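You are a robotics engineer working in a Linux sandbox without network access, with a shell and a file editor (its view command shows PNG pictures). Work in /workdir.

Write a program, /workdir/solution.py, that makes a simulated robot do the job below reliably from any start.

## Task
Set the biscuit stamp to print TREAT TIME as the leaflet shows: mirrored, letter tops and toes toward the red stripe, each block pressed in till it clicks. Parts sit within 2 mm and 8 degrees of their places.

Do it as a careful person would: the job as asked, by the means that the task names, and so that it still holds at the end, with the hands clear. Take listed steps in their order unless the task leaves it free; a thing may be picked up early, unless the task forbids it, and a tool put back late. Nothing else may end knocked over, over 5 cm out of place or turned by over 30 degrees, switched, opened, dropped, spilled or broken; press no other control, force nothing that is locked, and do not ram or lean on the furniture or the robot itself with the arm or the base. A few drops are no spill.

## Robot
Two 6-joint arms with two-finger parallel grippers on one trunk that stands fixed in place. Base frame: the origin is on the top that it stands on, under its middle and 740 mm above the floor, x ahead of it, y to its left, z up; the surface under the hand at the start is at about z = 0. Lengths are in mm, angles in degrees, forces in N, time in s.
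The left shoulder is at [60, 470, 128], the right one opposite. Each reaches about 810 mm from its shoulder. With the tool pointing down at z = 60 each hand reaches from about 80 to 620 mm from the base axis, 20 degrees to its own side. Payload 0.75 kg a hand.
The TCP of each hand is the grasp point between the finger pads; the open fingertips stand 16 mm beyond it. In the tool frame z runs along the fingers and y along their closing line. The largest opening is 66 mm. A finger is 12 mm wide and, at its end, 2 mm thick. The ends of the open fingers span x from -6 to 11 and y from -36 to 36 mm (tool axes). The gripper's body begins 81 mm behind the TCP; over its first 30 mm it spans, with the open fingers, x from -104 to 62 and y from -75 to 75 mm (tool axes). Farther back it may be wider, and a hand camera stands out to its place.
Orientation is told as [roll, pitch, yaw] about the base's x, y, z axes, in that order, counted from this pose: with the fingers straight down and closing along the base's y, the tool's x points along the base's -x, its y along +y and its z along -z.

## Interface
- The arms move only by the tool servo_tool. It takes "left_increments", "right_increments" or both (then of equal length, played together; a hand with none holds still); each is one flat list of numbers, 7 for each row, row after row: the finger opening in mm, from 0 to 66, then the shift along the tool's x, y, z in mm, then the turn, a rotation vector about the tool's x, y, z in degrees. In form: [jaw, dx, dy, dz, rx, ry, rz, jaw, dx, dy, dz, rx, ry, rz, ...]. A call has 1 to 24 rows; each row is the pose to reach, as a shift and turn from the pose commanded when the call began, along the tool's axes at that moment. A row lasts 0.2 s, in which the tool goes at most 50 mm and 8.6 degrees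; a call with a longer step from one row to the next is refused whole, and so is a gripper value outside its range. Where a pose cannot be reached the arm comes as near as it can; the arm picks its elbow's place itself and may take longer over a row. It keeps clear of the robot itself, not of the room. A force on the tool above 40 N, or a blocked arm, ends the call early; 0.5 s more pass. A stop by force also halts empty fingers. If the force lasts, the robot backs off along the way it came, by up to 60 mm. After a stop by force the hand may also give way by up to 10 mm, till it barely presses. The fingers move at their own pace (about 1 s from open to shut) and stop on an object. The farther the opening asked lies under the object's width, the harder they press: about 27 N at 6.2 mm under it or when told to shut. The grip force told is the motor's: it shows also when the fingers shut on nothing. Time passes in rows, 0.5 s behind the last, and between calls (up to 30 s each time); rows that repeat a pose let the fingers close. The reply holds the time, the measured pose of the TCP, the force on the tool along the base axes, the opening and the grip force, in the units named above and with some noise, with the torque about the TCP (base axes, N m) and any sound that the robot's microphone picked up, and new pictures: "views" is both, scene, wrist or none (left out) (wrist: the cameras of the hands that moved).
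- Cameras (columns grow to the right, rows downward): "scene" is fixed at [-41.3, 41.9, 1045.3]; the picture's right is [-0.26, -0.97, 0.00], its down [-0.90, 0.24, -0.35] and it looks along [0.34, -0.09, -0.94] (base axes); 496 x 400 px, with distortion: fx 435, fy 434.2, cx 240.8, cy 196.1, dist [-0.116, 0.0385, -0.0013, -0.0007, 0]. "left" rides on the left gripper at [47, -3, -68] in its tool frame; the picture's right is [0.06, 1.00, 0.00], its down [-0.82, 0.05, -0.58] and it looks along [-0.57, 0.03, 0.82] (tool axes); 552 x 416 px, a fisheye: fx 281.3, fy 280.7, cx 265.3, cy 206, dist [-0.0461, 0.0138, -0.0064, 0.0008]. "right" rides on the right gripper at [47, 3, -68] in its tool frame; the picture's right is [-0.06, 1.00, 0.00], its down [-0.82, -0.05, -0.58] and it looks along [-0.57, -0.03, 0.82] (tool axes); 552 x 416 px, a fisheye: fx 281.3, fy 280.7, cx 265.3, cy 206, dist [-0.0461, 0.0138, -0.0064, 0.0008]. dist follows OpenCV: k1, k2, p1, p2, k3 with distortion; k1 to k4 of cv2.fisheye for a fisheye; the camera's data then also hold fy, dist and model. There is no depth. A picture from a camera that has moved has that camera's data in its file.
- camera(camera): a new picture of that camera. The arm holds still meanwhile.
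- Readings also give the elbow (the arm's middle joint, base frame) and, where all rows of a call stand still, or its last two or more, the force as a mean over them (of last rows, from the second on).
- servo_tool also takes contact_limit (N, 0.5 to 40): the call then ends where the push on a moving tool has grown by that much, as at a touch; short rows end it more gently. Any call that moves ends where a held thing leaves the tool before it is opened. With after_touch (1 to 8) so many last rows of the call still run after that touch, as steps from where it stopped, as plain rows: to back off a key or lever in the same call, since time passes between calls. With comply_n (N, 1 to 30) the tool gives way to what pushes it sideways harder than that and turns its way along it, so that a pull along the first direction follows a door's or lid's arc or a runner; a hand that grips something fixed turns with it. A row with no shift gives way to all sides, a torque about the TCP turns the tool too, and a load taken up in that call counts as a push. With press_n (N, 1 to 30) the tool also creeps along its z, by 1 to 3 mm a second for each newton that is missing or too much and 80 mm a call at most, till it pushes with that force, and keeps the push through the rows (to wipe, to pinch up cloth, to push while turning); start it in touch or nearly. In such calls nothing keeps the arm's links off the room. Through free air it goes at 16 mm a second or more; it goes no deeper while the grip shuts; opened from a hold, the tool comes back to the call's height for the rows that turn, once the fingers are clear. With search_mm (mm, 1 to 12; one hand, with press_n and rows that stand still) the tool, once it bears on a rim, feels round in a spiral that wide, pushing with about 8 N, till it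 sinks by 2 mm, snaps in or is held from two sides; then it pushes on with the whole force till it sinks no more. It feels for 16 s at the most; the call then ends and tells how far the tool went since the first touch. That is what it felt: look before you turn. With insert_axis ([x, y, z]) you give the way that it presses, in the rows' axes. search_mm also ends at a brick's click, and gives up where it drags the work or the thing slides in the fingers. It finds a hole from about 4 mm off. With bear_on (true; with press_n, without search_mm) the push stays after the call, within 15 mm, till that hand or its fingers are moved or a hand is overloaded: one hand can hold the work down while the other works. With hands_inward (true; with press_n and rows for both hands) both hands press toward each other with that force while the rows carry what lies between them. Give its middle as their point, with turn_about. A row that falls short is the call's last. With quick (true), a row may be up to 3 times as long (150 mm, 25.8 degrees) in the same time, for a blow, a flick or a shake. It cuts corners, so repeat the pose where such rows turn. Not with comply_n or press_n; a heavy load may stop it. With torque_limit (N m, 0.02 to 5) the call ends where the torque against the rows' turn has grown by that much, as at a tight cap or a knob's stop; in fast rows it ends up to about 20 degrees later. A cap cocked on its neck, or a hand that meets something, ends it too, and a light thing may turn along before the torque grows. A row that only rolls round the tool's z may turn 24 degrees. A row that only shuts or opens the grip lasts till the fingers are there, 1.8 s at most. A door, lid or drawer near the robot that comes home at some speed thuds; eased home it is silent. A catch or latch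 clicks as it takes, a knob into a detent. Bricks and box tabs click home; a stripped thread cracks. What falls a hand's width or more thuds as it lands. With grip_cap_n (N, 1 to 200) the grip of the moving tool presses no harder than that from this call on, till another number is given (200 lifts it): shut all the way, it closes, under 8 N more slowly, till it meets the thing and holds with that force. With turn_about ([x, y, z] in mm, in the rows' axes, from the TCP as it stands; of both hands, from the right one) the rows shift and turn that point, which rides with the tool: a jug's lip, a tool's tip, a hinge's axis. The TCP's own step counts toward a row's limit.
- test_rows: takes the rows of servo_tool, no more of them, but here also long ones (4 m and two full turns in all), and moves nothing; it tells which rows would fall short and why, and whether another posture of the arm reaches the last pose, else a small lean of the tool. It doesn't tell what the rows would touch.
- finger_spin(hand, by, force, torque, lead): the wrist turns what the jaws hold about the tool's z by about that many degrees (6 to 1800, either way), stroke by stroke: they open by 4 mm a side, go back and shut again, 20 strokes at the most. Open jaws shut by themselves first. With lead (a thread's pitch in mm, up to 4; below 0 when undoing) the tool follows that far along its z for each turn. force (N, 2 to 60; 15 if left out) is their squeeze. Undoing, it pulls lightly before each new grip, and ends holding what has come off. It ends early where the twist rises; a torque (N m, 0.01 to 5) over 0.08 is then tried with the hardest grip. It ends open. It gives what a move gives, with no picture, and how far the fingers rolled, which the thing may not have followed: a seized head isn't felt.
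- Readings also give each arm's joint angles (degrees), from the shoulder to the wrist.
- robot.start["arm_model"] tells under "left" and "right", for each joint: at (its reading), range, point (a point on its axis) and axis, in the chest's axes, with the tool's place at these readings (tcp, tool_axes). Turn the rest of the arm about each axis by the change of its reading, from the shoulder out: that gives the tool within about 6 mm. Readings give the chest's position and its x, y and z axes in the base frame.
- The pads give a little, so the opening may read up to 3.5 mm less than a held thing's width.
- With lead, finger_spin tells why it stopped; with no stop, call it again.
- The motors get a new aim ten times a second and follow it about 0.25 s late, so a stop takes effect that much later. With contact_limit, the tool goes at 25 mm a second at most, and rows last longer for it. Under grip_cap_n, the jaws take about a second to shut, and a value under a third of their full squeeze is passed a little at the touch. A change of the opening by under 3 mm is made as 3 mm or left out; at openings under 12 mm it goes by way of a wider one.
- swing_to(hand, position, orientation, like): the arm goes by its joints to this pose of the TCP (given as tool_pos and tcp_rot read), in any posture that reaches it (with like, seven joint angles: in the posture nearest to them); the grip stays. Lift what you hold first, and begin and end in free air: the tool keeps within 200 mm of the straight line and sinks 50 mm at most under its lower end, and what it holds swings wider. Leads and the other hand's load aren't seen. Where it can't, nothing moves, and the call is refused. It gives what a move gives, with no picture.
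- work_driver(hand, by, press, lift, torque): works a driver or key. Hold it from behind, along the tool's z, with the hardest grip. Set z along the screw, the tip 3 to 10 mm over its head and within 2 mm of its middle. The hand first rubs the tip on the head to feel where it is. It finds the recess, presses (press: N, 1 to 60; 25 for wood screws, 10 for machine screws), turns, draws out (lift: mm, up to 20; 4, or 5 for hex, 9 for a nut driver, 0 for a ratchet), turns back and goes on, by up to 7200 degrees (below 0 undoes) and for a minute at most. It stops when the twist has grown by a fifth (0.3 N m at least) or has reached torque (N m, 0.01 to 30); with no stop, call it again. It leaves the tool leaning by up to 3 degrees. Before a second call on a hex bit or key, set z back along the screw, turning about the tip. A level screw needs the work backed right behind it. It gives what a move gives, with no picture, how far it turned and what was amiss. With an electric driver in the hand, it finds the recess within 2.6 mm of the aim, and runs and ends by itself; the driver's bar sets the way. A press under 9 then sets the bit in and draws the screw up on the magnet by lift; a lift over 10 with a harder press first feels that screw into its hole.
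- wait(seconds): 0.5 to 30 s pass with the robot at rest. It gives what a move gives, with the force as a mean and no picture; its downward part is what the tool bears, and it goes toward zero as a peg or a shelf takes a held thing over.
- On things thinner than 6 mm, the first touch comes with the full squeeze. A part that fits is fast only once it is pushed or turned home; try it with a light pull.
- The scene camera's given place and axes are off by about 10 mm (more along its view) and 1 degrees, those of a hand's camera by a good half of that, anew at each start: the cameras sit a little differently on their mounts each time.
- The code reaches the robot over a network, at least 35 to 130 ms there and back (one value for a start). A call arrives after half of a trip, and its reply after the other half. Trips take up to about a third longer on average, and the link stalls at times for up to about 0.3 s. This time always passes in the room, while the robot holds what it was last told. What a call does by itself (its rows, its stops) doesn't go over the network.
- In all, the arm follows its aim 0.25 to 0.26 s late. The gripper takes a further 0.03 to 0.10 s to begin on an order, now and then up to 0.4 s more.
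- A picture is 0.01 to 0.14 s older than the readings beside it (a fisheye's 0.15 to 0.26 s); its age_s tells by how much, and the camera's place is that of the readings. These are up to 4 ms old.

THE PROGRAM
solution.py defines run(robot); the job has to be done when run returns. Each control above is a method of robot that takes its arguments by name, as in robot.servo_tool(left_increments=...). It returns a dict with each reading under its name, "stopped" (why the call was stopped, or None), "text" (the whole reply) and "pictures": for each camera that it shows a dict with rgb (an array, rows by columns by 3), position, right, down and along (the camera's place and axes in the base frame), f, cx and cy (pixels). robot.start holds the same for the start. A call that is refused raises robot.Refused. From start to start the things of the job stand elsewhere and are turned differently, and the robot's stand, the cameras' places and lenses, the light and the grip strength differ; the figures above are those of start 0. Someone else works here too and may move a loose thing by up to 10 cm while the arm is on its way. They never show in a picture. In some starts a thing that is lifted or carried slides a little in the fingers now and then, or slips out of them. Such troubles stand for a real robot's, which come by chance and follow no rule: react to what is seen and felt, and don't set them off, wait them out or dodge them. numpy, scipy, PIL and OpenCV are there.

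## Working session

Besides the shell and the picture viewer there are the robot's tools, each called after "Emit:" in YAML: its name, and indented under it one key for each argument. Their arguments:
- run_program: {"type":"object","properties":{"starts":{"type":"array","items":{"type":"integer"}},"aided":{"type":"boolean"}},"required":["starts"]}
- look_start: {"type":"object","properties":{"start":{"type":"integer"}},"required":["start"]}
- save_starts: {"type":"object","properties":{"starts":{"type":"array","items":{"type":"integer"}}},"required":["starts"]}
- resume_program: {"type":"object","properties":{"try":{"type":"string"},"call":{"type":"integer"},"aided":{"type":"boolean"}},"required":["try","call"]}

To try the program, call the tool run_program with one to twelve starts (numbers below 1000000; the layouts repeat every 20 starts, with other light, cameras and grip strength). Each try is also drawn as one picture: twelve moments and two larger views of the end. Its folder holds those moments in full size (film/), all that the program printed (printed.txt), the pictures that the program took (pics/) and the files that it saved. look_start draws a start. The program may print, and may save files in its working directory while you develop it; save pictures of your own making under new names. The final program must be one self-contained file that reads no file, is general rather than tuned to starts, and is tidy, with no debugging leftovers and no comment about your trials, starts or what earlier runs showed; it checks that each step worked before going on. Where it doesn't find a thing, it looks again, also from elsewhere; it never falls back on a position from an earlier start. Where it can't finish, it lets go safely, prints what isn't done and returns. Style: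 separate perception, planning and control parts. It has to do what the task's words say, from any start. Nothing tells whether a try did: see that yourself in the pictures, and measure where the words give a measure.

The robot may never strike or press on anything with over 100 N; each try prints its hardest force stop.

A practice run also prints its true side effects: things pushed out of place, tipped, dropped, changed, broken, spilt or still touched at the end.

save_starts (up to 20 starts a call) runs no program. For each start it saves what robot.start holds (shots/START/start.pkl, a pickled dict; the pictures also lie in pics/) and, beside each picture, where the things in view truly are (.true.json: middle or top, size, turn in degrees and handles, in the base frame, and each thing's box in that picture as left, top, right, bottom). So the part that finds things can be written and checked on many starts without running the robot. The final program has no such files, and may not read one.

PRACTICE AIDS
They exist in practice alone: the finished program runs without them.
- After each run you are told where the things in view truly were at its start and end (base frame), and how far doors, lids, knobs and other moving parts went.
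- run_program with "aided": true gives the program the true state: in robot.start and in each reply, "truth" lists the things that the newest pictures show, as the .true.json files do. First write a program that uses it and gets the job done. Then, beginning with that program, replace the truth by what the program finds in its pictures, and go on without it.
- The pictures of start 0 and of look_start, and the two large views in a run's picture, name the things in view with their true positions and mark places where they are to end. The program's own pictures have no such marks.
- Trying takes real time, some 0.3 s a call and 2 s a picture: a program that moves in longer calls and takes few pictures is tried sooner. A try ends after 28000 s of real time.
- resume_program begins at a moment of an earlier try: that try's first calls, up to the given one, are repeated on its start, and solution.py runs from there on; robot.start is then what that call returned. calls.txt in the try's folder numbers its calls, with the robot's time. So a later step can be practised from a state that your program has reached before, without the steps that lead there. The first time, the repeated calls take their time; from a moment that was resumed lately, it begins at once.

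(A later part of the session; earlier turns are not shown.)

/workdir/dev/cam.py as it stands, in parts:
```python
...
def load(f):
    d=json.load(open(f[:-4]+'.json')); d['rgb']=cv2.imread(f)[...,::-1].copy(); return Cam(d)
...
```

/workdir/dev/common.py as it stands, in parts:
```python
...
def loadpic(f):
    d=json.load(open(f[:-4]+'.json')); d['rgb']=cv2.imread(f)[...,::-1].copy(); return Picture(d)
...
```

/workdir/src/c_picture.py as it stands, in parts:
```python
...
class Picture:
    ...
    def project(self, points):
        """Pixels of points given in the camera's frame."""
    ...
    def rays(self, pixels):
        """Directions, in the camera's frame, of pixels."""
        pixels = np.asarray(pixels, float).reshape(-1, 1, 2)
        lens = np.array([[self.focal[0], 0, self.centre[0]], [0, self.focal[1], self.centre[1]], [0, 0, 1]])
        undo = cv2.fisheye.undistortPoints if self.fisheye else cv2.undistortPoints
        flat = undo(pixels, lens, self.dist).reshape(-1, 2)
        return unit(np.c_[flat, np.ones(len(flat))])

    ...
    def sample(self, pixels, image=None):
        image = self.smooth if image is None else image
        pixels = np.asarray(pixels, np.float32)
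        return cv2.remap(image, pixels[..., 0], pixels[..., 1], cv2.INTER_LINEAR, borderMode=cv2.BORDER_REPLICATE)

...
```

```bash
cd /workdir; cat src/h_kin.py src/i_paths.py src/k_arm.py
```

```text
# =============================================================================
# The arm's model and its calibration
# =============================================================================

JOINTS = [0, 1, 3, 4, 5, 6]     # the third of the seven readings is a joint that this arm doesn't have


class Kinematics:
    """A waist, a shoulder, an elbow and a wrist of three joints whose axes meet.  Takes stacks of postures too."""

    def __init__(self, start, hand):
        model = start["arm_model"][hand]
        chest = pose(start["chest position"], nearest_rotation(np.array(start["chest axes"], float).T))
        self.limits = np.array(model["range"], float)[JOINTS]
        self._refer(np.array(model["at"], float)[JOINTS], carry(chest, np.array(model["point"])[JOINTS]),
                    unit(np.array(model["axis"], float)[JOINTS] @ chest[:3, :3].T),
                    chest @ pose(model["tcp"], nearest_rotation(np.array(model["tool_axes"], float).T)))
        straight = self.at * [0, 1, 1, 0, 0, 0]
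        tool, points, axes = self.chain(straight)
        self._refer(straight, points, axes, tool)
        self.shoulder = self.points[1]

    def _refer(self, at, points, axes, tool):
        self.at, self.points, self.axes, self.tool = at, points, axes, tool
        self._cross = np.array([np.cross(np.eye(3), axis) for axis in axes])

    def _turns(self, joints):
        angles = np.radians(joints - self.at)[..., None, None]
        return np.eye(3) + np.sin(angles) * self._cross + (1 - np.cos(angles)) * (self._cross @ self._cross)

    def chain(self, joints):
        """The tool's pose, and a point on each joint's axis with that axis."""
        turns, rotation, shift, points, axes = self._turns(joints), np.eye(3), np.zeros(joints.shape[:-1] + (3,)), [], []
        for j in range(6):
            points.append(rotation @ self.points[j] + shift)
            rotation = rotation @ turns[..., j, :, :]
            axes.append(rotation @ self.axes[j])
            shift = points[j] - rotation @ self.points[j]
        return pose(shift, rotation) @ self.tool, np.stack(points, -2), np.stack(axes, -2)

    def forward(self, joints):
        return self.chain(np.asarray(joints, float))[0]

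    def linearise(self, joints, target):
        """The Jacobian at these joint angles and what is left to go to the target, in base axes."""
        tool, points, axes = self.chain(joints)
        gap = np.r_[target[:3, 3] - tool[:3, 3], turn_vector(target[:3, :3] @ tool[:3, :3].T)]
        return np.vstack([np.radians(np.cross(axes, tool[:3, 3] - points)).T, axes.T]), gap

    def posture(self, target):
        """Joint angles for a pose, with the elbow up and the wrist bent down; NaN where it is out of reach."""
        def rise(vector):
            return np.arctan2(vector[..., 2], np.hypot(vector[..., 0], vector[..., 1]))

        upper, lower, span = self.points[2] - self.shoulder, self.points[4] - self.points[2], self.points[4] - self.shoulder
        a, b = np.linalg.norm(upper), np.linalg.norm(lower)
        wrist = target[..., :3, :] @ np.r_[carry(inverse(self.tool), self.points[4]), 1] - self.shoulder
        c = np.linalg.norm(wrist, axis=-1)
        c = np.where((c > abs(a - b) + 1) & (c < a + b), c, np.nan)
        at_shoulder, at_elbow = np.arccos((a * a + c * c - b * b) / (2 * a * c)), np.arccos((a * a + b * b - c * c) / (2 * a * b))
        lift = np.arctan2(upper[2], upper @ unit(span * [1, 1, 0]))
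        down = np.sign(self.axes[1:3] @ np.cross(Z, span))
        joints = np.zeros(c.shape + (6,)) + self.at
        joints[..., 0] = wrap((heading(wrist) - heading(span)) * self.axes[0, 2])
        joints[..., 1] += down[0] * np.degrees(lift - rise(wrist) - at_shoulder)
        joints[..., 2] += down[1] * np.degrees(np.arccos(-upper @ lower / (a * b)) - at_elbow)
        turns = self._turns(joints)
        forearm = turns[..., 0, :, :] @ turns[..., 1, :, :] @ turns[..., 2, :, :]
        basis = nearest_rotation(np.c_[self.axes[3], self.axes[4], np.cross(self.axes[3], self.axes[4])])
        m = basis.T @ np.swapaxes(forearm, -1, -2) @ target[..., :3, :3] @ self.tool[:3, :3].T @ basis
        joints[..., 3] = np.degrees(np.arctan2(m[..., 1, 0], -m[..., 2, 0]))
        joints[..., 4] = np.degrees(np.arccos(np.clip(m[..., 0, 0], -1, 1)))
        joints[..., 5] = np.degrees(np.arctan2(m[..., 0, 1], m[..., 0, 2])) * np.sign(self.axes[5] @ self.axes[3])
        return joints

    def room(self, joints):
        """Degrees left to the nearest joint limit, to the stretched elbow or to the straight wrist."""
        low = np.maximum(self.limits[:, 0], [-180, -180, 26, -115, 20, -180])
        high = np.minimum(self.limits[:, 1], [180, 180, 180, 115, 180, 180])
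        return np.nan_to_num(np.minimum(joints - low, high - joints).min(-1), nan=-90.0)


class Calibration:
    """Offsets of the joints' readings and of the camera's mount, fitted to views of the bar."""

    SPREAD = np.r_[[2.5] * 6, [0.7] * 3]
    SLACK = np.diag(np.r_[[0.5] * 3, [0.12] * 3] ** 2)

    def __init__(self, kinematics, mount):
        self.kinematics, self.seen_mount = kinematics, mount
        self.values, self.views = np.zeros(9), []

    @property
    def offsets(self):
        return self.values[:6]

    def mount(self, values=None):
        """The mount's error is a turn about the finger ends, whose place in the picture is known."""
        values = self.values if values is None else values
        return pose(FINGER_END, turn(values[6:])) @ pose(-FINGER_END) @ self.seen_mount

    def camera(self, joints, values=None):
        values = self.values if values is None else values
        return self.kinematics.forward(joints + values[:6]) @ self.mount(values)

    def add(self, joints, fit):
        covariance = 6 * np.linalg.inv(fit.information + 1e-3 * np.eye(6)) + self.SLACK
        self.views.append((joints, fit.frame, np.linalg.cholesky(np.linalg.inv(covariance)).T))

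    def residuals(self, values, bar):
        misses = [weight @ untwist(inverse(self.camera(joints, values) @ seen) @ bar)
                  for joints, seen, weight in self.views]
        return np.concatenate(misses + [values / self.SPREAD])


def level_pose(x, y, yaw, height=BAR_TOP):
    return pose([x, y, height], turn(yaw * Z))


def calibrate(calibrations, bar):
    """Fit both arms' calibrations and the bar's pose together; returns that pose."""
    def residuals(values):
        frame = level_pose(*values[:3])
        return np.concatenate([calibration.residuals(part, frame)
                               for calibration, part in zip(calibrations, values[3:].reshape(-1, 9))])

    first = np.concatenate([[bar[0, 3], bar[1, 3], heading(bar[:3, 0])]] + [c.values for c in calibrations])
    values = least_squares(residuals, first, loss="soft_l1", f_scale=2.0, max_nfev=12).x
    for calibration, part in zip(calibrations, values[3:].reshape(-1, 9)):
        calibration.values = part
    return level_pose(*values[:3])


# =============================================================================
# Planning
# =============================================================================

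# Sections through a finger (z, x from, x to, y from, y to; y counted from its pad) and boxes of the hand's body.
FINGER_SECTIONS = ((16, -1.6, 8.7, 0, 2), (6, -5.5, 11, 0, 6), (-7, -11, 14, 1, 12), (-21, -19, 19, 2, 20),
                   (-34, -27, 26, 3, 29), (-50, -25, 23, 4, 30), (-68, -25, 23, 4, 30))
HAND_BOXES = (((-38, -75, -100), (28, 75, -76)), ((30, -12, -92), (62, 12, -76)), ((40, -10, -76), (54, 10, -66)),
              ((-104, -26, -135), (-55, 26, -81)), ((-42, -42, -228), (42, 42, -128)))
BODY_MARGIN, FOREARM_RADIUS = 3.0, 40.0


def lattice(low, high, spacing):
    """Points on the surface of a box."""
    axes = [np.linspace(a, b, int(np.ceil((b - a) / spacing)) + 1) for a, b in zip(low, high)]
    points = np.array(list(itertools.product(*axes)))
    return points[(np.isclose(points, low) | np.isclose(points, high)).any(1)]


FINGER_POINTS = np.vstack([lattice((x0, y0, z), (x1, y1, z), 15) for z, x0, x1, y0, y1 in FINGER_SECTIONS])
BODY_POINTS = np.vstack([lattice(low, high, 22 if high[2] > -90 else 45) for low, high in HAND_BOXES])


class World:
    """What is known of the room: the bar, the board, the loose blocks and the pockets that are filled."""

    def __init__(self, shoulders):
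        self.bar = self.board = None
        self.blocks, self.filled = [], set()
        self.fixed = [(pose(), (-24, -24, 0), (24, 24, 1200)), (pose(), (-50, -50, 0), (50, 50, 75))]
        for shoulder in shoulders:
            foot = pose(shoulder * [1, 1, 0])
            self.fixed += [(foot, (-200, -100, 0), (100, 100, 25)), (foot, (-65, -65, 0), (65, 65, 170))]

    def boxes(self, ignore=None):
        """Obstacles as (frame, low corner, high corner)."""
        boxes = self.fixed + [(pose(), (-2000, -2000, -200), (2000, 2000, 0))]
        if self.board is not None:
            boxes += [(self.board, *box) for box in (BOARD, CRADLE, BEHIND_BOARD)]
            boxes += [(self.board @ LEAFLET_FACE, (-600, 0, 0), (600, 200, 310)), (self.bar, *BAR)]
            boxes += [(self.bar @ seat(index), *BLOCK) for index in self.filled]
        for block in self.blocks:
            if block is not ignore:
                boxes.append((block.frame, *(BLOCK if block.sure else ((-20, -20, -12), (20, 20, 18)))))
        return boxes

    def distances(self, points, ignore=None):
        """From each point to the nearest obstacle; below 0 inside one."""
        frames, low, high = (np.array(part, np.float32) for part in zip(*self.boxes(ignore)))
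        rotations = frames[:, :3, :3]
        middles = np.einsum("ki,kij->kj", frames[:, :3, 3], rotations) + (low + high) / 2
        local = rotations.transpose(2, 0, 1).reshape(-1, 3) @ points.reshape(-1, 3).T.astype(np.float32)
        beyond = np.abs(local.reshape(3, len(frames), -1) - middles.T[..., None]) - (high - low).T[..., None] / 2
        gaps = np.sqrt((np.maximum(beyond, 0) ** 2).sum(0)) + np.minimum(beyond.max(0), 0)
        return gaps.min(0).reshape(points.shape[:-1])

    def clearance(self, kinematics, joints, opening, ignore=None, load=None):
        """How far the hand, its load (a pose in the tool frame) and the forearm stay from everything."""
        tools, pivots, _ = kinematics.chain(np.atleast_2d(joints))
        finger = FINGER_POINTS + opening / 2 * Y
        near = np.vstack([finger, finger * [1, -1, 1]] + ([] if load is None else [carry(load, lattice(*BLOCK, 13))]))
        shares = np.linspace(0, 1, 9)[:, None]
        forearm = pivots[:, 2:3] * shares + pivots[:, 4:5] * (1 - shares)
        points = np.concatenate([carry(tools, np.vstack([near, BODY_POINTS])), forearm], 1)
        margins = np.r_[[0] * len(near), [BODY_MARGIN] * len(BODY_POINTS), [FOREARM_RADIUS] * len(shares)]
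        return (self.distances(points, ignore) - margins).min(1)

    def levels(self, position):
        """Heights that a block at this place may rest on, the likeliest first."""
        inside = np.min(np.r_[carry(inverse(self.board), position) - BOARD[0],
                              BOARD[1] - carry(inverse(self.board), position)][[0, 1, 3, 4]])
        return [BOARD_TOP] if inside > 25 else [0.0] if inside < -25 else [BOARD_TOP, 0.0][::1 if inside > 0 else -1]


def sweep(kinematics, postures, step):
    """Joint angles from posture to posture, at most `step` mm and 7 degrees of the tool apart."""
    path = [postures[0]]
    for goal in postures[1:]:
        tools = kinematics.forward(np.linspace(path[-1], goal, 9))
        pace = max(max(distance(a, b) / step, angle_between(a, b) / 7.0) for a, b in zip(tools, tools[1:]))
        if pace > 1e-3:
            path += list(np.linspace(path[-1], goal, int(np.ceil(8 * pace)) + 1)[1:])
    return np.array(path if len(path) > 1 else 2 * path)


def route(world, kinematics, start, goal, opening, load=None):
    """The lowest way between two postures that keeps clear of everything, or None."""
    def detours(joints):
        tool = kinematics.forward(joints)
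        inward = unit((kinematics.shoulder - tool[:3, 3]) * [1, 1, 0])
        options = [(0, joints)]
        for up, back in ((25, 0), (25, 20), (55, 0), (55, 45), (100, 0), (50, 120), (110, 110), (110, 220)):
            posture = kinematics.posture(shifted(tool, up * Z + back * inward))
            posture[5] = joints[5] + wrap(posture[5] - joints[5])
            if kinematics.room(posture) > 0:
                options.append((up + 0.5 * back, posture))
        return options

    for (_, first), (_, last) in sorted(itertools.product(detours(start), detours(goal)),
                                        key=lambda pair: pair[0][0] + pair[1][0]):
        path = sweep(kinematics, [start, first, last, goal], 20.0)
        gaps = world.clearance(kinematics, path, opening, load=load)
        rows = np.arange(len(path))
        needed = np.minimum(18.0, np.minimum(gaps[0] + 2.0 * rows, gaps[-1] + 2.0 * rows[::-1]) - 2.0)
        if (gaps >= needed).all():
            return sweep(kinematics, [start, first, last, goal], 38.0)[1:]
    return None


LOOK_AT = np.array([10.0, 0.0, 72.0])     # a place in the tool frame that the hand camera sees well


def viewpoints(world, arms, position, farther=0.0):
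    """(arm, posture) from which a hand camera sees a place from near, the best first."""
    options = []
    for arm in arms:
        for lean, cost in ((-15, 0), (0, 15), (15, 40), (30, 70)):
            tools = np.array([tool_pose(position, yaw, lean) for yaw in range(-180, 180, 20)]) @ pose(-LOOK_AT - farther * Z)
            postures = arm.kinematics.posture(tools)
            room = arm.kinematics.room(postures)
            costs = cost + 0.25 * np.abs(postures - arm.true_joints).max(1) + 2 * np.maximum(0, 20 - room) \
                + 0.3 * np.linalg.norm(position - arm.kinematics.shoulder)
            options += [(costs[i], arm, postures[i], tools[i]) for i in np.flatnonzero(room > 3)]
    for _, arm, posture, tool in sorted(options, key=lambda option: option[0]):
        sight = np.linspace(position, carry(tool, arm.calibration.seen_mount[:3, 3]), 12)[3:]
        if world.clearance(arm.kinematics, posture, OPEN)[0] > 12 and world.distances(sight).min() > 3:
            yield arm, posture


# =============================================================================
# Control
# =============================================================================

class Trouble(Exception):
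    """A step didn't work; the job looks again and goes on if it can."""


OPEN = 66.0
FRICTION_LAG = np.array([0.25, 0.8, 0.55, 0.3, 0.4, 0.3])     # degrees that each joint trails its aim, at first


def told_pose(reply, hand):
    roll, pitch, yaw = reply[hand + "_tcp_rot"]
    return pose(reply[hand + "_tool_pos"], turn(yaw * Z) @ turn(pitch * Y) @ turn(roll * X) @ FINGERS_DOWN)


class Arm:
    """One arm, moved in true base coordinates, with its joints' friction made up for."""

    def __init__(self, robot, hand):
        self.robot, self.hand = robot, hand
        self.side = 1 if hand == "left" else -1
        self.kinematics = Kinematics(robot.start, hand)
        first = Picture(robot.start["pictures"][hand])
        self.mounts = [inverse(told_pose(robot.start, hand)) @ first.told]
        self.calibration = Calibration(self.kinematics, self.mounts[0])
        self.jaw = min(OPEN, robot.start[hand + "_opening"])
        self.lag = {1: FRICTION_LAG.copy(), -1: -FRICTION_LAG}
        self.sounds = []
        self._read(robot.start)
        self.aim = self.joints.copy()

    # ---- readings ----

    def _read(self, reply):
        joints = np.array(reply[self.hand + "_joint angles"], float)[JOINTS]
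        jacobian, gap = self.kinematics.linearise(joints, told_pose(reply, self.hand))
        weighted = jacobian.T / np.r_[[0.2] * 3, [0.06] * 3] ** 2
        self.joints = joints + np.linalg.solve(weighted @ jacobian + np.eye(6) / 0.035 ** 2, weighted @ gap)
        self.opening = reply[self.hand + "_opening"]
        self.force = np.array(reply[self.hand + "_force"], float)
        self.reply = reply

    @property
    def true_joints(self):
        return self.joints + self.calibration.offsets

    @property
    def tool(self):
        return self.kinematics.forward(self.true_joints)

    def look(self):
        """A picture from the hand's camera, placed by the calibration, with the fingers masked."""
        self._send([self.aim], views="wrist")
        picture = Picture(self.reply["pictures"][self.hand])
        picture.joints, picture.tool = self.joints, self.tool
        picture.frame = self.calibration.camera(self.joints)
        cover_fingers(picture, self.calibration.mount(), self.opening)
        return picture

    # ---- moves ----

    def _send(self, aims, jaws=None, **options):
        """One call through these joint aims; returns whether it ran to its end."""
        base = inverse(self.kinematics.forward(self.aim))
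        jaws = [self.jaw] * len(aims) if jaws is None else jaws
        rows = [float(value) for jaw, aim in zip(jaws, aims)
                for value in (jaw, *untwist(base @ self.kinematics.forward(aim)))]
        self._read(self.robot.servo_tool(**{self.hand + "_increments": rows}, **options))
        self.jaw = jaws[-1]
        trace("call", self, aims, options)
        if self.reply["stopped"] or "press_n" in options:
            self.aim = self.joints.copy()
            return not self.reply["stopped"]
        self.aim = np.array(aims[-1])
        return True

    def _learn_lag(self, before, ways):
        """Note how far each joint that was sent one way came to rest behind its aim."""
        trail = self.aim - self.joints
        for j, way in enumerate(ways):
            if way:
                moved = (self.joints[j] - before[j]) * way > 0.06
                if moved or trail[j] * way > self.lag[way][j] * way:
                    self.lag[way][j] += (0.7 if moved else 1.0) * (trail[j] - self.lag[way][j])
                    width = np.clip((self.lag[way][j] - self.lag[-way][j]) * way, FRICTION_LAG[j], 3.5 * FRICTION_LAG[j])
                    self.lag[-way][j] = self.lag[way][j] - way * width
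        middle = (self.lag[1] + self.lag[-1]) / 2
        self.aim = self.aim - middle
        self.lag = {way: lag - middle for way, lag in self.lag.items()}

    def _lead(self, ways):
        return np.where(ways > 0, self.lag[1], np.where(ways < 0, self.lag[-1], 0.0))

    def follow(self, path, jaw=None, **options):
        """Go through true joint angles, one a row; returns whether the end was reached unhindered."""
        if jaw is not None:
            self.jaw = jaw
        path = np.array(path) - self.calibration.offsets
        last, ways, aims = self.joints, np.zeros(6, int), []
        turned = self.joints.copy()
        for joints in path:
            change = np.where(np.abs(joints - last) > 0.04, np.sign(joints - last), 0).astype(int)
            turned = np.where((change != 0) & (change != ways), last, turned)
            ways = np.where(change != 0, change, ways)
            last = np.where(change != 0, joints, last)
            aims.append(joints + self._lead(ways))
        aims.append(aims[-1])
        for part in np.array_split(np.array(aims), -(-len(aims) // 20)):
            if not self._send(part, **options):
                return False
        self._learn_lag(turned, ways)
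        return True

    def line(self, target, step=12.0, **options):
        """Go straight to a pose that is near."""
        here, goal = self.true_joints, self.kinematics.posture(target)
        goal[5] = here[5] + wrap(goal[5] - here[5])
        if self.kinematics.room(goal) < -3:
            raise Trouble(f"the {self.hand} arm can't reach a pose on its way")
        goal += np.linalg.solve(*self.kinematics.linearise(goal, target))
        return self.follow(sweep(self.kinematics, [here, goal], step)[1:], **options)

    def settle(self, target, within=0.8, tries=4):
        """Close in on a pose that is near; the light wrist joints take what is left sideways."""
        for _ in range(tries):
            jacobian, gap = self.kinematics.linearise(self.true_joints, target)
            if np.linalg.norm(gap[:2]) < within and abs(gap[2]) < 1.5 * within and np.abs(gap[3:]).max() < 1.0:
                return True
            weighted = jacobian.T / np.array([0.2, 0.2, 0.4, 0.5, 0.5, 0.3]) ** 2
            step = np.linalg.solve(weighted @ jacobian + np.diag(1 / np.array([0.15, 0.15, 0.25, 1, 1, 1]) ** 2)
                                   / (1 + np.linalg.norm(gap) ** 2), weighted @ gap)
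            if not self.follow([self.true_joints + step]):
                return False
        return False

    def grip(self, jaw, **options):
        """Open or shut the jaws with the arm at rest."""
        return self._send([self.joints] * 3, jaws=[jaw] * 3, **options)
```

```bash
cd /workdir; for f in dev/trace.py dev/xh.py dev/e5.py dev/e6.py dev/e8.py dev/common.py dev/ld.py dev/t18.py dev/t19.py mont.py up.py; do echo "#### $f"; cat $f; done
```

```text
#### dev/trace.py
import pickle as _pk, time as _tm
def lp(*a):
    with open('out.txt','a') as f: print(*[np.round(x,2) if isinstance(x,(np.ndarray,float,np.floating)) else x for x in a],file=f)
def dump(tag,obj):
    with open('trace.pkl','ab') as f: _pk.dump((tag,obj),f)
def trace(kind,*a):
    if kind=='call':
        arm,aims,opt=a
        r={k:v for k,v in arm.reply.items() if k not in('pictures',)}
        dump('call',dict(hand=arm.hand,aims=np.array(aims),opt=opt,reply=r,joints=arm.joints,cal=arm.calibration.values,mount=arm.calibration.seen_mount,pics=list(arm.reply.get('pictures',{}))))
    else: lp(kind,*a)
np.set_printoptions(precision=2,suppress=True,linewidth=170)
#### dev/xh.py
# experiment helpers
CAL_VIEWS=[((0,-40,170),0,0),((0,-40,120),45,0),((0,-40,100),90,0),((0,-100,90),90,0),((-20,-90,150),-30,0),((-20,-60,140),-80,0),((-60,-100,110),0,-20),((20,-60,130),0,30)]
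def park(arm):
    arm.line(tool_pose([230,380*arm.side,230],-30*arm.side),step=40)
def xcal(robot,arms,bar,hands):
    for h in hands:
        arm=arms[h]; ot=arms['left' if h=='right' else 'right']; sg=-arm.side
        park(ot)
        pics=[]
        for d,yaw,lean in CAL_VIEWS:
            arm.line(tool_pose(bar[:3,3]*[1,1,0]+np.array(d)*[1,sg,1],yaw*sg,lean),step=40)
            p=arm.look(); pics.append(p)
            if len(pics)==1:
                arm.calibration.seen_mount=find_mount(pics,arm.opening,arm.mounts[0]); p.hidden[:]=Picture(arm.reply['pictures'][h]).hidden
                p.frame=arm.calibration.camera(p.joints); cover_fingers(p,arm.calibration.mount(),arm.opening)
            f=fit_bar(p,inverse(p.frame)@bar,rough=True)
            lp(h,'view',untwist(inverse(bar)@p.frame@f.frame),f.support,f.count)
            if f.support>0.7:
                arm.calibration.add(p.joints,f)
                bar=calibrate([a.calibration for a in arms.values()],bar)
        arm.calibration.seen_mount=find_mount(pics,arm.opening,arm.mounts[0])
        bar=calibrate([a.calibration for a in arms.values()],bar)
        lp(h,'cal',arm.calibration.values,'bar',bar[:3,3],heading(bar[:3,0]))
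    return bar
def truth(r,name): return [t for t in r.get('truth',[]) if t['name']==name]
def save_state(arms,**kw):
    import pickle
    d={h:{k:v for k,v in a.__dict__.items() if k not in('robot','reply')} for h,a in arms.items()}
    def conv(o):
        return o
    for h in d:
        c=d[h].pop('calibration'); d[h].pop('kinematics'); d[h]['cal']=(c.values,c.seen_mount,c.views)
    dump('state',(d,kw))
import pickle as _pk2
def load_state(robot,run,s,k=-1):
    L=[]
    with open(f'/workdir/runs/{run}/trace.pkl','rb') as f:
        while True:
            try: L.append(_pk2.load(f))
            except EOFError: break
    d,kw=[o for t,o in L if t=='state'][k]
    now=robot.start
    class R: start=_pk2.load(open(f'/workdir/shots/{s}/start.pkl','rb'))
    arms={}
    for h in d:
        a=Arm(R,h); a.robot=robot; c=d[h].pop('cal'); a.calibration.values,a.calibration.seen_mount,a.calibration.views=c
        a.__dict__.update(d[h]); a.reply=now; arms[h]=a
    return arms,kw
def truepose(b):
    d=turn(b['yaw']*Z)@X
    if b['foot_top_z'][1]-b['foot_top_z'][0]<20: R=np.c_[Z,np.cross(-d,Z),-d]
    else:
        d=turn(90*Z)@d; R=np.c_[np.cross(Z,-d),Z,-d]
    return pose(np.array(b['centre'])+2*R[:,2]-[0,0,.5*(b['centre'][2]==21)],R)
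def xfit(p,T,r=4):
    fs=[fit_block(p,inverse(p.frame)@shifted(T,[dx,dy,0]),(3,3,2,1.5,1,.5),(5,5,5,3,3,3)) for dx,dy in itertools.product((-r,0,r),repeat=2)]
    f=max(fs,key=lambda f:f.count); return p.frame@f.frame,f
def rep(a,tag,T=None):
    r=a.reply; lp(tag,'tool',a.tool[:3,3],'err',untwist(inverse(T)@a.tool) if T is not None else '','F',a.force,'op',a.opening,r[a.hand+'_grasp_force'],'t',r['t'],r['stopped'],[l for l in r['text'].split('\n') if 'sound' in l or 'search' in l or 'hear' in l])
#### dev/e5.py
def run(robot):
    arms,kw=load_state(robot,'006_start0',0); bar=kw['bar']; a=arms['right']
    b=dict(centre=[394,-268,21],yaw=1,foot_top_z=[12,29]); B=truepose(b)
    a.line(tool_pose([bar[0,3],-200,150],0))
    T=tool_pose(B[:3,3]+[0,0,60],0); a.line(T,jaw=46); p=a.look(); B,f=xfit(p,B); lp('B',B[:3,3],f.support)
    # carry to a free place, glyph toward +y
    G=pose([3.5,0,12])
    T=tool_pose(B[:3,3],heading(-B[:3,2]))@inverse(G); a.line(shifted(T,[0,0,25])); a.line(T,step=10); rep(a,'at',T); a.look()
    a.grip(0); rep(a,'grip'); a.look()
    a.line(shifted(T,[0,0,40])); rep(a,'lift'); p=a.look(); W,f=xfit(p,a.tool@inverse(T)@B,2); H=inverse(a.tool)@W; lp('held',untwist(inverse(inverse(T)@B)@H),f.support)
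    T=tool_pose([290,-230,20.5],-90)@inverse(G); a.line(shifted(T,[0,0,40])); a.line(shifted(T,[0,0,1.5]),step=10); rep(a,'put',T); a.grip(46); rep(a,'open'); B=a.tool@H
    a.line(shifted(T,[0,0,40])); p=a.look(); B,f=xfit(p,B); lp('B',B[:3,3],f.support)
    yaw=heading(-B[:3,2])
    T=tool_pose(B[:3,3],yaw,-48)@inverse(G)
    a.line(shifted(T,[0,0,25])@pose([0,0,-15])); p=a.look(); B,f=xfit(p,B); lp('B',B[:3,3],f.support)
    B[2,3]=20.5
    T=tool_pose(B[:3,3],yaw,-48)@inverse(G)
    a.line(T,step=8); rep(a,'at',T); a.look()
    a.grip(0); rep(a,'grip'); H=inverse(a.tool)@B
    a.line(shifted(T,[0,0,40])); rep(a,'lift'); p=a.look(); W,f=xfit(p,a.tool@H,2); lp('held',untwist(inverse(H)@inverse(a.tool)@W),f.support); H=inverse(a.tool)@W
    T=tool_pose([290,-230,27.5],-90,32)@inverse(G); a.line(shifted(T,[0,0,40])); a.look(); a.line(shifted(T,[0,0,1.5]),step=10); rep(a,'put',T); a.look(); B=a.tool@H; lp('B',untwist(B)); a.grip(46); rep(a,'open'); a.look()
    a.line(shifted(T,[0,0,40])); p=a.look(); B=pose(B[:3,3],turn(heading(B[:3,0])*Z)); B,f=xfit(p,B); lp('B',untwist(B),f.support)
    save_state(arms,bar=bar,B=B)
#### dev/e6.py
def run(robot):
    arms,kw=load_state(robot,'007_start0',0); bar=kw['bar']; a=arms['right']; B=kw['B']
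    B=pose([*B[:2,3],26.8],turn(heading(B[:3,0])*Z))
    G=pose([3.5,0,12.5])
    T=tool_pose(B[:3,3],heading(B[:3,0])+180)@inverse(G)
    a.line(shifted(T,[0,0,60]),step=40); a.line(shifted(T,[0,0,30])); p=a.look(); W,f=xfit(p,B,2); lp('B',untwist(W),f.support)
    B=pose([*W[:2,3],26.8],turn(heading(W[:3,0])*Z)); T=tool_pose(B[:3,3],heading(B[:3,0])+180)@inverse(G)
    a.line(T,step=8); a.settle(T); rep(a,'at',T); a.grip(0); rep(a,'grip'); H=inverse(a.tool)@B
    a.line(shifted(T,[0,0,60])); p=a.look(); W,f=xfit(p,a.tool@H,2); H=inverse(a.tool)@W; lp('H',untwist(H),f.support)
    k=7
    def measure():
        p=a.look(); f=fit_block(p,inverse(p.frame)@a.tool@H,(1.5,1,.5),(2,2,2,3,3,3)); fb=fit_bar(p,inverse(p.frame)@bar,held=f.frame)
        rel=inverse(fb.frame@seat(k))@f.frame
        lp('rel',untwist(rel),'bar',untwist(inverse(bar)@p.frame@fb.frame),f.support,fb.support,'H',untwist(inverse(H)@inverse(a.tool)@p.frame@f.frame))
        return inverse(a.tool)@p.frame@f.frame,p.frame@fb.frame
    T=bar@seat(k)@pose([0,0,30])@inverse(H); a.line(T); H,b2=measure()
    b2=pose(carry(b2,[pocket_x(k),0,0]),bar[:3,:3])@pose([0,0,7.5])
    T=b2@pose([0,0,11])@inverse(H); a.line(T,step=8); a.settle(T,0.5); rep(a,'above',T); measure()
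    save_state(arms,bar=bar,H=H,b2=b2)
    a._send([a.joints]*2,press_n=20,search_mm=3); rep(a,'search'); lp(a.reply['text']); measure()
    a._send([a.joints]*8,press_n=30); rep(a,'press'); lp(a.reply['text']); measure()
    a.grip(40); a.line(shifted(a.tool,[0,0,30])); a.look()
#### dev/e8.py
def run(robot):
    dump('start',{k:v for k,v in robot.start.items() if k!='pictures'})
    arms={h:Arm(robot,h) for h in('left','right')}
    W=World([a.kinematics.shoulder for a in arms.values()])
    def go(a,q):
        p=route(W,a.kinematics,a.true_joints,q,66)
        if p is None: lp('no route',q); return False
        ok=a.follow(p); lp('go',a.hand,len(p),ok,np.abs(a.true_joints-q).max()); return True
    def park(a): go(a,a.kinematics.posture(tool_pose([230,450*a.side,250],-20*a.side)))
    for a in arms.values(): park(a)
    r=robot.camera(camera='scene'); sp=Picture(r['pictures']['scene'])
    blocks=truth(r,'type block'); dump('truth',r['truth'])
    bar=sp.frame@bar_places(sp,inverse(sp.frame)@level_pose(260,0,0),(200,200),np.arange(-180,180,4),1)[0]
    W.bar=W.board=bar
    for h,arm in arms.items():
        sg=-arm.side; pics=[]
        for d,yaw,lean in CAL_VIEWS:
            q=arm.kinematics.posture(tool_pose(bar[:3,3]*[1,1,0]+np.array(d)*[1,sg,1],yaw*sg,lean))
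            if arm.kinematics.room(q)<3 or W.clearance(arm.kinematics,q,66)[0]<15: lp('skip',d,q); continue
            go(arm,q); p=arm.look(); pics.append(p)
            if len(pics)==1:
                arm.calibration.seen_mount=find_mount(pics,arm.opening,arm.mounts[0]); p=arm.look()
            f=fit_bar(p,inverse(p.frame)@bar,rough=70 if len(arm.calibration.views)<1 else 25)
            lp(h,'view',untwist(inverse(bar)@p.frame@f.frame),f.support,f.count)
            if f.support>0.7:
                arm.calibration.add(p.joints,f)
                bar=calibrate([a.calibration for a in arms.values()],bar); W.bar=W.board=bar
        arm.calibration.seen_mount=find_mount(pics,arm.opening,arm.mounts[0])
        bar=calibrate([a.calibration for a in arms.values()],bar)
        lp(h,'cal',arm.calibration.values,'bar',bar[:3,3],heading(bar[:3,0]))
        park(arm)
    W.bar=W.board=bar
    save_state(arms,bar=bar)
    for h,arm in arms.items():
        for by,bx in((90,-100),(90,60),(270,60),(270,-100)):
            for v in viewpoints(W,[arm],carry(bar,[-by*arm.side,bx+40,-20]),140):
                go(*v); arm.look(); dump('survey',(h,arm.joints)); break
            else: lp('no survey',by,bx)
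        for b in blocks:
            if b['centre'][1]*arm.side>=0:
                for v in viewpoints(W,[arm],np.array(b['centre'])):
                    go(*v); arm.look(); dump('inspect',(h,arm.joints,b)); break
                else: lp('no view',b['centre'])
        park(arm)
#### dev/common.py
import sys,glob,pickle,json,time
for f in sorted(glob.glob('/workdir/src/*.py')):
    exec(compile(open(f).read(),f,'exec'))
np.set_printoptions(precision=2,suppress=True,linewidth=170)
def loadpic(f):
    d=json.load(open(f[:-4]+'.json')); d['rgb']=cv2.imread(f)[...,::-1].copy(); return Picture(d)
def bgr(p): return np.ascontiguousarray(np.clip(p.rgb[...,::-1],0,255).astype(np.uint8))
def grid(ims,cols):
    ims=list(ims)
    while len(ims)%cols: ims.append(ims[0]*0)
    return np.vstack([np.hstack(ims[i:i+cols]) for i in range(0,len(ims),cols)])
def dots(im,px,s=1,col=(0,255,0),off=(0,0)):
    for u in px:
        if abs(u).max()<5000: cv2.circle(im,tuple(np.rint(((u-off+.5)*s-.5)*8).astype(int)),6,col,-1,cv2.LINE_AA,3)
def toolT(o,h):
    r=o[h+'_tcp_rot'];return pose(o[h+'_tool_pos'],turn(r[2]*Z)@turn(r[1]*Y)@turn(r[0]*X)@FINGERS_DOWN)
def start(s): return pickle.load(open(f'/workdir/shots/{s}/start.pkl','rb'))
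#### dev/ld.py
exec(open('/workdir/dev/common.py').read())
import os
def load_trace(run):
    L=[]
    with open(f'/workdir/runs/{run}/trace.pkl','rb') as f:
        while True:
            try: L.append(pickle.load(f))
            except EOFError: break
    return L
def run_pics(run,final=True):
    """pictures of a run with the calibrated frames"""
    L=load_trace(run); s=int(run.split('start')[1].split('_')[0])
    st=start(s) if s<20 else [d for t,d in L if t=='start'][0]
    calls=[d for t,d in L if t=='call' and d['pics']]
    out=[]
    for h in('left','right'):
        fs=sorted(glob.glob(f'/workdir/runs/{run}/pics/*_{h}.png'),key=lambda f:int(os.path.basename(f).split('_')[0]))[1:]
        cs=[c for c in calls if h in c['pics']]
        k=Kinematics(st,h)
        for f,c in zip(fs,cs):
            cal=Calibration(k,(cs[-1] if final else c)['mount']); cal.values=(cs[-1] if final else c)['cal']
            p=loadpic(f); p.name=os.path.basename(f)[:-4]; p.hand=h; p.joints=c['joints']; p.frame=cal.camera(p.joints); p.tool=k.forward(p.joints+cal.offsets); p.opening=c['reply'][h+'_opening']; p.call=c; p.mount=cal.mount()
            cover_fingers(p,cal.mount(),p.opening); out.append(p)
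    return sorted(out,key=lambda p:int(p.name.split('_')[0]))
def crop(p,centre,r,s):
    c=np.rint(centre).astype(int); im=cv2.copyMakeBorder(bgr(p),r,r,r,r,0)
    c=np.clip(c,0,p.size-1)
    return cv2.resize(im[c[1]:c[1]+2*r,c[0]:c[0]+2*r],None,fx=s,fy=s,interpolation=cv2.INTER_CUBIC),c-r
#### dev/t18.py
exec(open('/workdir/dev/ld.py').read())
ims=[];R=[]
def cls(b):
    h=b['foot_top_z'][1]-b['foot_top_z'][0]
    return 'flat' if h<20 else 'on edge' if b['tilt']==90 else 'upright' if b['tilt']<45 else 'inverted'
for s in map(int,sys.argv[1:]):
    run=f'010_start{s}';P=run_pics(run); L=load_trace(run)
    bar=[d for t,d in L if t=='state'][0][1]['bar']; th=json.load(open(f'shots/{s}/pics/000_scene.true.json'))['things']
    tb=[t for t in th if t['name']=='stamp bar'][0]; M=bar@inverse(level_pose(*tb['centre'][:2],-90)); B=[t for t in th if t['name']=='type block']; C=carry(M,[b['centre'] for b in B])
    W=World([np.array([60,470,128]),np.array([60,-470,128])]);W.bar=W.board=bar
    seen=np.zeros(len(B),int);fp=0
    for t,d in L:
        if t not in('survey','inspect'):continue
        p=[p for p in P if p.hand==d[0] and np.allclose(p.joints,d[1])][0]
        p.cover(p.hidden,carry(inverse(p.frame)@bar,box_corners(*BAR)),1)
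        S=find_spots(p,450 if t=='survey' else 230);S=S[W.distances(S)>4] if len(S) else S
        for sp in S:
            e=np.linalg.norm((C-sp)[:,:2],axis=1);i=e.argmin()
            if t=='survey':
                if e[i]<18:seen[i]+=1
                else: fp+=1
                continue
            if not shows_whole(p,sp): continue
            t0=time.time();f=identify(p,sp,W.levels(sp));dt=time.time()-t0
            b=B[i];r=rest_of(f.frame);dist=np.linalg.norm(sp-p.frame[:3,3])
            if e[i]>20: ok='FP'
            else:
                dy=wrap(heading(-f.frame[:3,2])-heading(M[:3,0])-b['yaw']+(90 if r=='on edge' else 0))
                if r=='on edge': dy=(dy+90)%180-90
                ok='ok' if r==cls(b) and (abs(dy)<60 or r in('upright','inverted')) else 'BAD'
            others=[g.rating for g in identify.fits if angle_between(g.frame,f.frame)>20]
            R.append((ok,f.rating,dist,f.rating-max(others+[-1]),dt))
            if ok!='ok' and f.rating>.3 or ok=='ok' and (f.rating<.75 or R[-1][3]<.04) or ok=='BAD':
                im,o=crop(p,p.pixels(f.frame[:3,3]),45,2.6);fr=inverse(p.frame)@f.frame;ol,cr=BLOCK_EDGES.seen_from(fr);px=p.project(carry(fr,BLOCK_EDGES.points));dots(im,px[ol],2.6,(0,255,0),o);dots(im,px[cr],2.6,(255,0,0),o)
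                cv2.putText(im,f'{s} {p.name[:3]} {ok} {r} {f.rating:.2f} {R[-1][3]:.2f}',(2,12),0,.42,(0,255,255));rate_block(p,fr);cv2.putText(im,' '.join(f'{v:.2f}' for v in rate_block.parts),(2,228),0,.4,(0,255,255));ims.append(im)
    print(s,'seen',seen,'fp',fp)
for k in('ok','BAD','FP'):
    a=np.array([r[1:] for r in R if r[0]==k])
    if len(a):print(k,len(a),np.percentile(a,[0,5,50,95,100],axis=0).T)
if ims: cv2.imwrite('v/a.png',grid(ims[:48],8))
#### dev/t19.py
exec(open('/workdir/dev/ld.py').read())
out=[]
for run in ['006_start0']+[f'010_start{s}' for s in (1,2,4,6,7,9,10,13)]:
    P=run_pics(run); L=load_trace(run); bar=[d for t,d in L if t=='state'][0][1]['bar']
    W=World([np.array([60,470,128]),np.array([60,-470,128])]);W.bar=W.board=bar
    for p in P:
        p.cover(p.hidden,carry(inverse(p.frame)@bar,box_corners(*BAR)),1)
        S=find_spots(p,220);S=S[W.distances(S)>4] if len(S) else S
        for sp in S:
            if not shows_whole(p,sp):continue
            r=p.sample(p.pixels(sp)+np.random.uniform(-15,15,(1,400,2)))[0]
            if (redness(r)>.2).mean()<.05: continue
            f=identify(p,sp,W.levels(sp));fr=inverse(p.frame)@f.frame;e=unit(inverse(fr)[:3,3])
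            if f.rating>.8 and e[2]>.5:
                out.append((e[2],run,p.name,fr,p.flatten(fr@pose([0,0,10.5]),np.arange(-10,10,.1),np.arange(13,-13,-.1))[0],e))
out.sort(key=lambda o:-o[0]);pickle.dump(out,open('dev/gl.pkl','wb'))
ims=[]
for o in out[:36]:
    im=np.ascontiguousarray((np.clip(o[4]/np.percentile(o[4],85),0,1)**.8*255).astype(np.uint8)[...,::-1])
    for v in range(0,200,50):cv2.line(im,(v,0),(v,260),(0,200,0),1)
    for v in range(30,260,50):cv2.line(im,(0,v),(200,v),(0,200,0),1)
    cv2.putText(im,f'{o[5][0]:.2f} {o[5][1]:.2f}',(2,12),0,.45,(255,0,0));ims.append(im)
cv2.imwrite('v/a.png',grid(ims,9));print(len(out))
#### mont.py
import sys,cv2,glob,numpy as np
out=sys.argv[1]; cols=int(sys.argv[2]); sc=float(sys.argv[3]); fs=sys.argv[4:]
ims=[]
for f in fs:
    i=cv2.resize(cv2.imread(f),(int(552*sc),int(416*sc)),interpolation=cv2.INTER_CUBIC if sc>1 else cv2.INTER_AREA)
    cv2.putText(i,f.split('/')[-1][:-4],(3,14),0,.5,(0,255,255),1); ims.append(i)
while len(ims)%cols: ims.append(ims[0]*0)
cv2.imwrite(out,np.vstack([np.hstack(ims[i:i+cols]) for i in range(0,len(ims),cols)]))
#### up.py
import sys,cv2
src=sys.argv[1]; out=sys.argv[2]; s=float(sys.argv[3])
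im=cv2.imread(src)
if len(sys.argv)>4:
    x0,y0,x1,y1=map(int,sys.argv[4:8]); im=im[y0:y1,x0:x1]
cv2.imwrite(out,cv2.resize(im,None,fx=s,fy=s,interpolation=cv2.INTER_CUBIC))
```

View /workdir/start0/pics/000_scene.png

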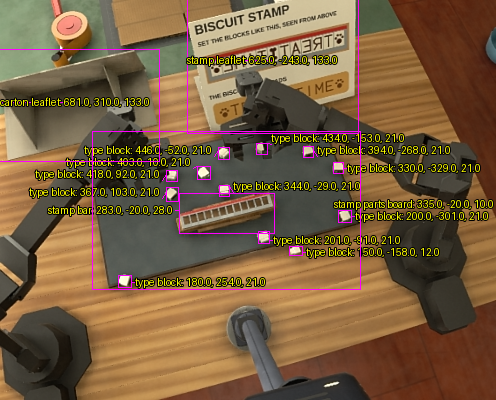

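```bash
cd /workdir; python - <<'E'
import json,collections
for s in range(20):
    th=json.load(open(f'shots/{s}/pics/000_scene.true.json'))['things']
    B=[t for t in th if t['name']=='type block']
    def cls(b):
        h=b['foot_top_z'][1]-b['foot_top_z'][0]
        return 'F' if h<20 else 'E' if b['tilt']==90 else 'U' if b['tilt']<45 else 'I'
    print(s,len(B),''.join(sorted(cls(b) for b in B)),[t['centre'][:2] for t in th if t['name']=='stamp bar'])
print(B[0])
E
ls runs/006_start0/pics | grep png | tr '\n' ' '; ls runs/007_start0/pics runs/008_start0/pics | grep png | tr '\n' ' '
python up.py runs/006_start0/pics/078_right.png v/a.png 2.5
```

```text
0 12 EFFFFFFFFFFF [[283.0, -20.0]]
1 12 FFFFFFFFFFFF [[233.0, -70.0]]
2 12 FFFFFFFFFFFF [[233.0, 30.0]]
3 12 EFFFFFFFFFFF [[283.0, -20.0]]
4 12 FFFFFFFFFFFI [[233.0, -70.0]]
5 12 FFFFFFFFFFFF [[233.0, 30.0]]
6 12 FFFFFFFFFFFF [[183.0, 30.0]]
7 12 FFFFFFFFFFFF [[233.0, -70.0]]
8 12 FFFFFFFFFFFF [[183.0, 30.0]]
9 12 EFFFFFFFFFFF [[233.0, -70.0]]
10 12 FFFFFFFFFFFF [[283.0, 30.0]]
11 12 EFFFFFFFFFFF [[233.0, 30.0]]
12 12 FFFFFFFFFFFF [[233.0, 30.0]]
13 12 EFFFFFFFFFFF [[233.0, -70.0]]
14 12 FFFFFFFFFFFF [[283.0, -20.0]]
15 12 FFFFFFFFFFFF [[183.0, -20.0]]
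16 12 FFFFFFFFFFFF [[233.0, -70.0]]
17 12 FFFFFFFFFFFF [[233.0, 30.0]]
18 12 FFFFFFFFFFFF [[183.0, -20.0]]
19 12 FFFFFFFFFFFU [[233.0, 30.0]]
{'name': 'type block', 'centre': [319.0, 139.0, 21.0], 'size': [17.0, 24.0, 25.0], 'yaw': -68.0, 'tilt': 90, 'foot_top_z': [12.0, 29.0], 'box': [169, 193, 179, 206]}
000_left.png 000_right.png 000_scene.png 003_left.png 006_left.png 008_left.png 011_left.png 015_left.png 017_left.png 020_left.png 022_left.png 026_right.png 029_right.png 031_right.png 034_right.png 038_right.png 040_right.png 043_right.png 045_right.png 073_right.png 078_right.png 085_right.png 090_right.png 096_right.png 101_right.png 107_right.png 112_right.png 118_right.png 122_right.png 128_right.png 133_right.png 140_right.png 144_right.png 150_right.png 155_right.png 159_right.png 164_right.png 170_right.png 174_right.png 180_right.png 186_right.png 190_right.png 046_right.png 050_right.png 054_right.png 056_right.png 058_right.png 064_right.png 067_right.png 070_right.png 073_right.png 076_right.png 078_right.png 080_right.png 083_right.png 085_right.png 090_right.png 095_right.png 097_right.png 103_right.png 106_right.png 108_right.png 111_right.png 
```

View /workdir/v/a.png

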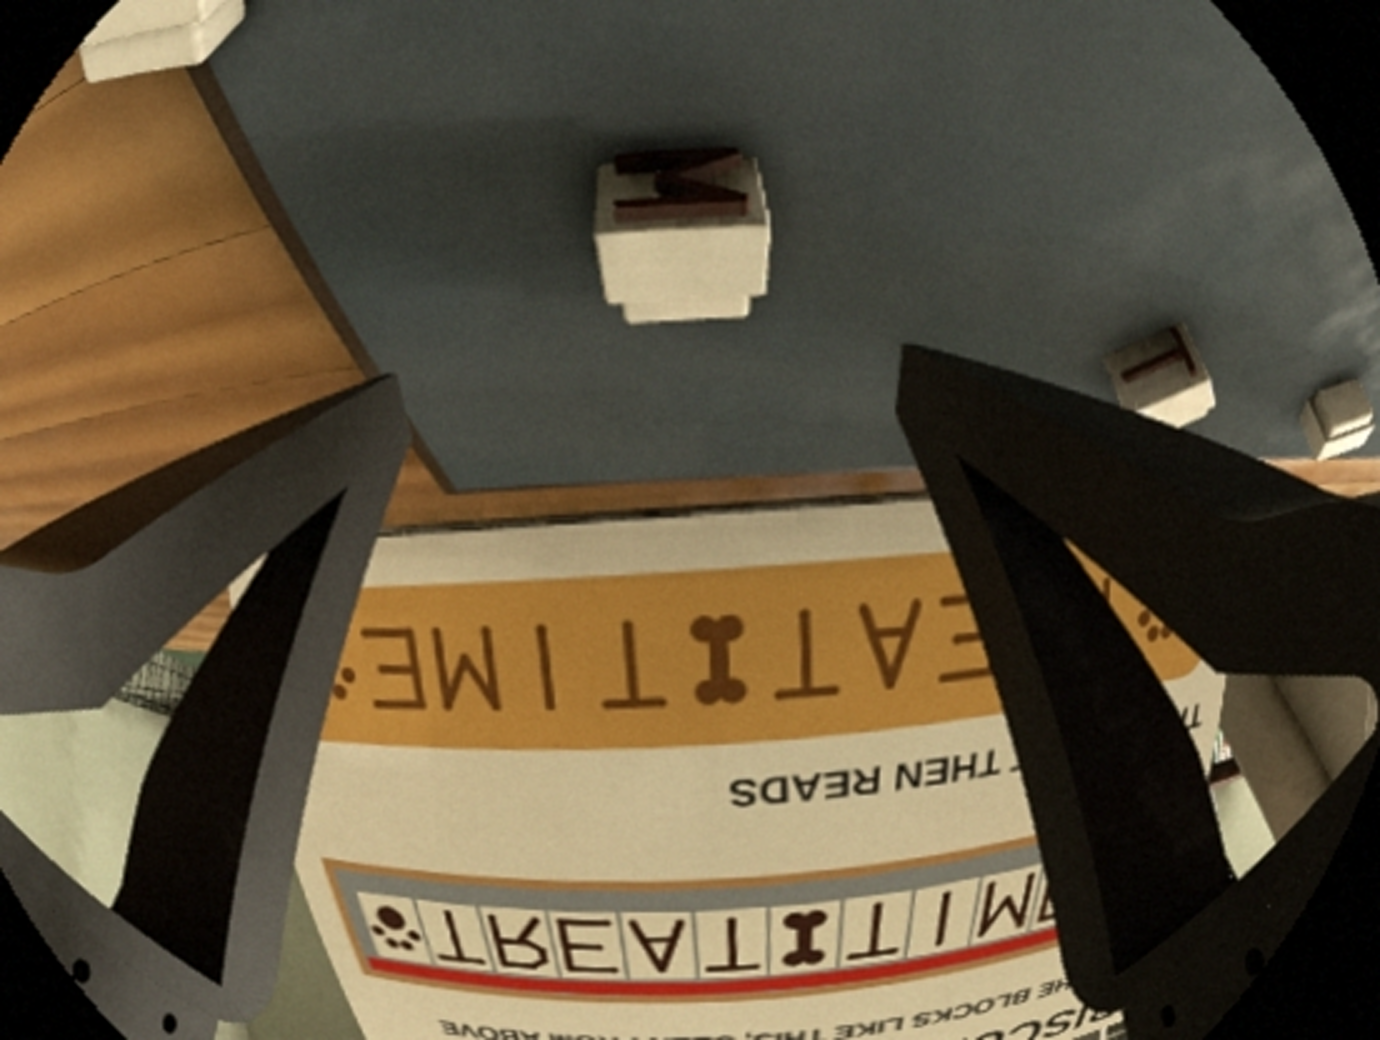

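```bash
cd /workdir; cat > dev/t20.py <<'E'
exec(open('/workdir/dev/ld.py').read())
p=loadpic('runs/006_start0/pics/078_right.png')
# corners of the row cells (in the 2.5x picture): right end of the row (paw) and the boundary between I and M
px=np.array([[357,892],[375,957],[905,905],[905,960]])/2.5
src=np.array([[357,892],[376,957],[900,905],[897,966]])/2.5-.3
r=p.rays(src); r=r[:,:2]/r[:,2:]
dst=np.array([[108,-12],[108,12],[-36,-12],[-36,12]],float)
H=cv2.getPerspectiveTransform(dst.astype(np.float32),r.astype(np.float32))
xs=np.arange(-80,115,.125);ys=np.arange(18,-18,-.125)
g=np.stack([*np.meshgrid(xs,ys),np.ones((len(ys),len(xs)))],-1)@H.T
im=p.sample(p.project(g/g[...,2:]),p.rgb)
im=np.ascontiguousarray(np.clip(im*1.2,0,255).astype(np.uint8)[...,::-1])
cv2.imwrite('v/a.png',im)
E
python dev/t20.py; python mont.py v/b.png 4 0.8 runs/006_start0/pics/{085,090,096,101,107,112,118,122,128,133,140,144,150,155,159,164,170,174,180,186}_right.png
```

```text
(no output)
```

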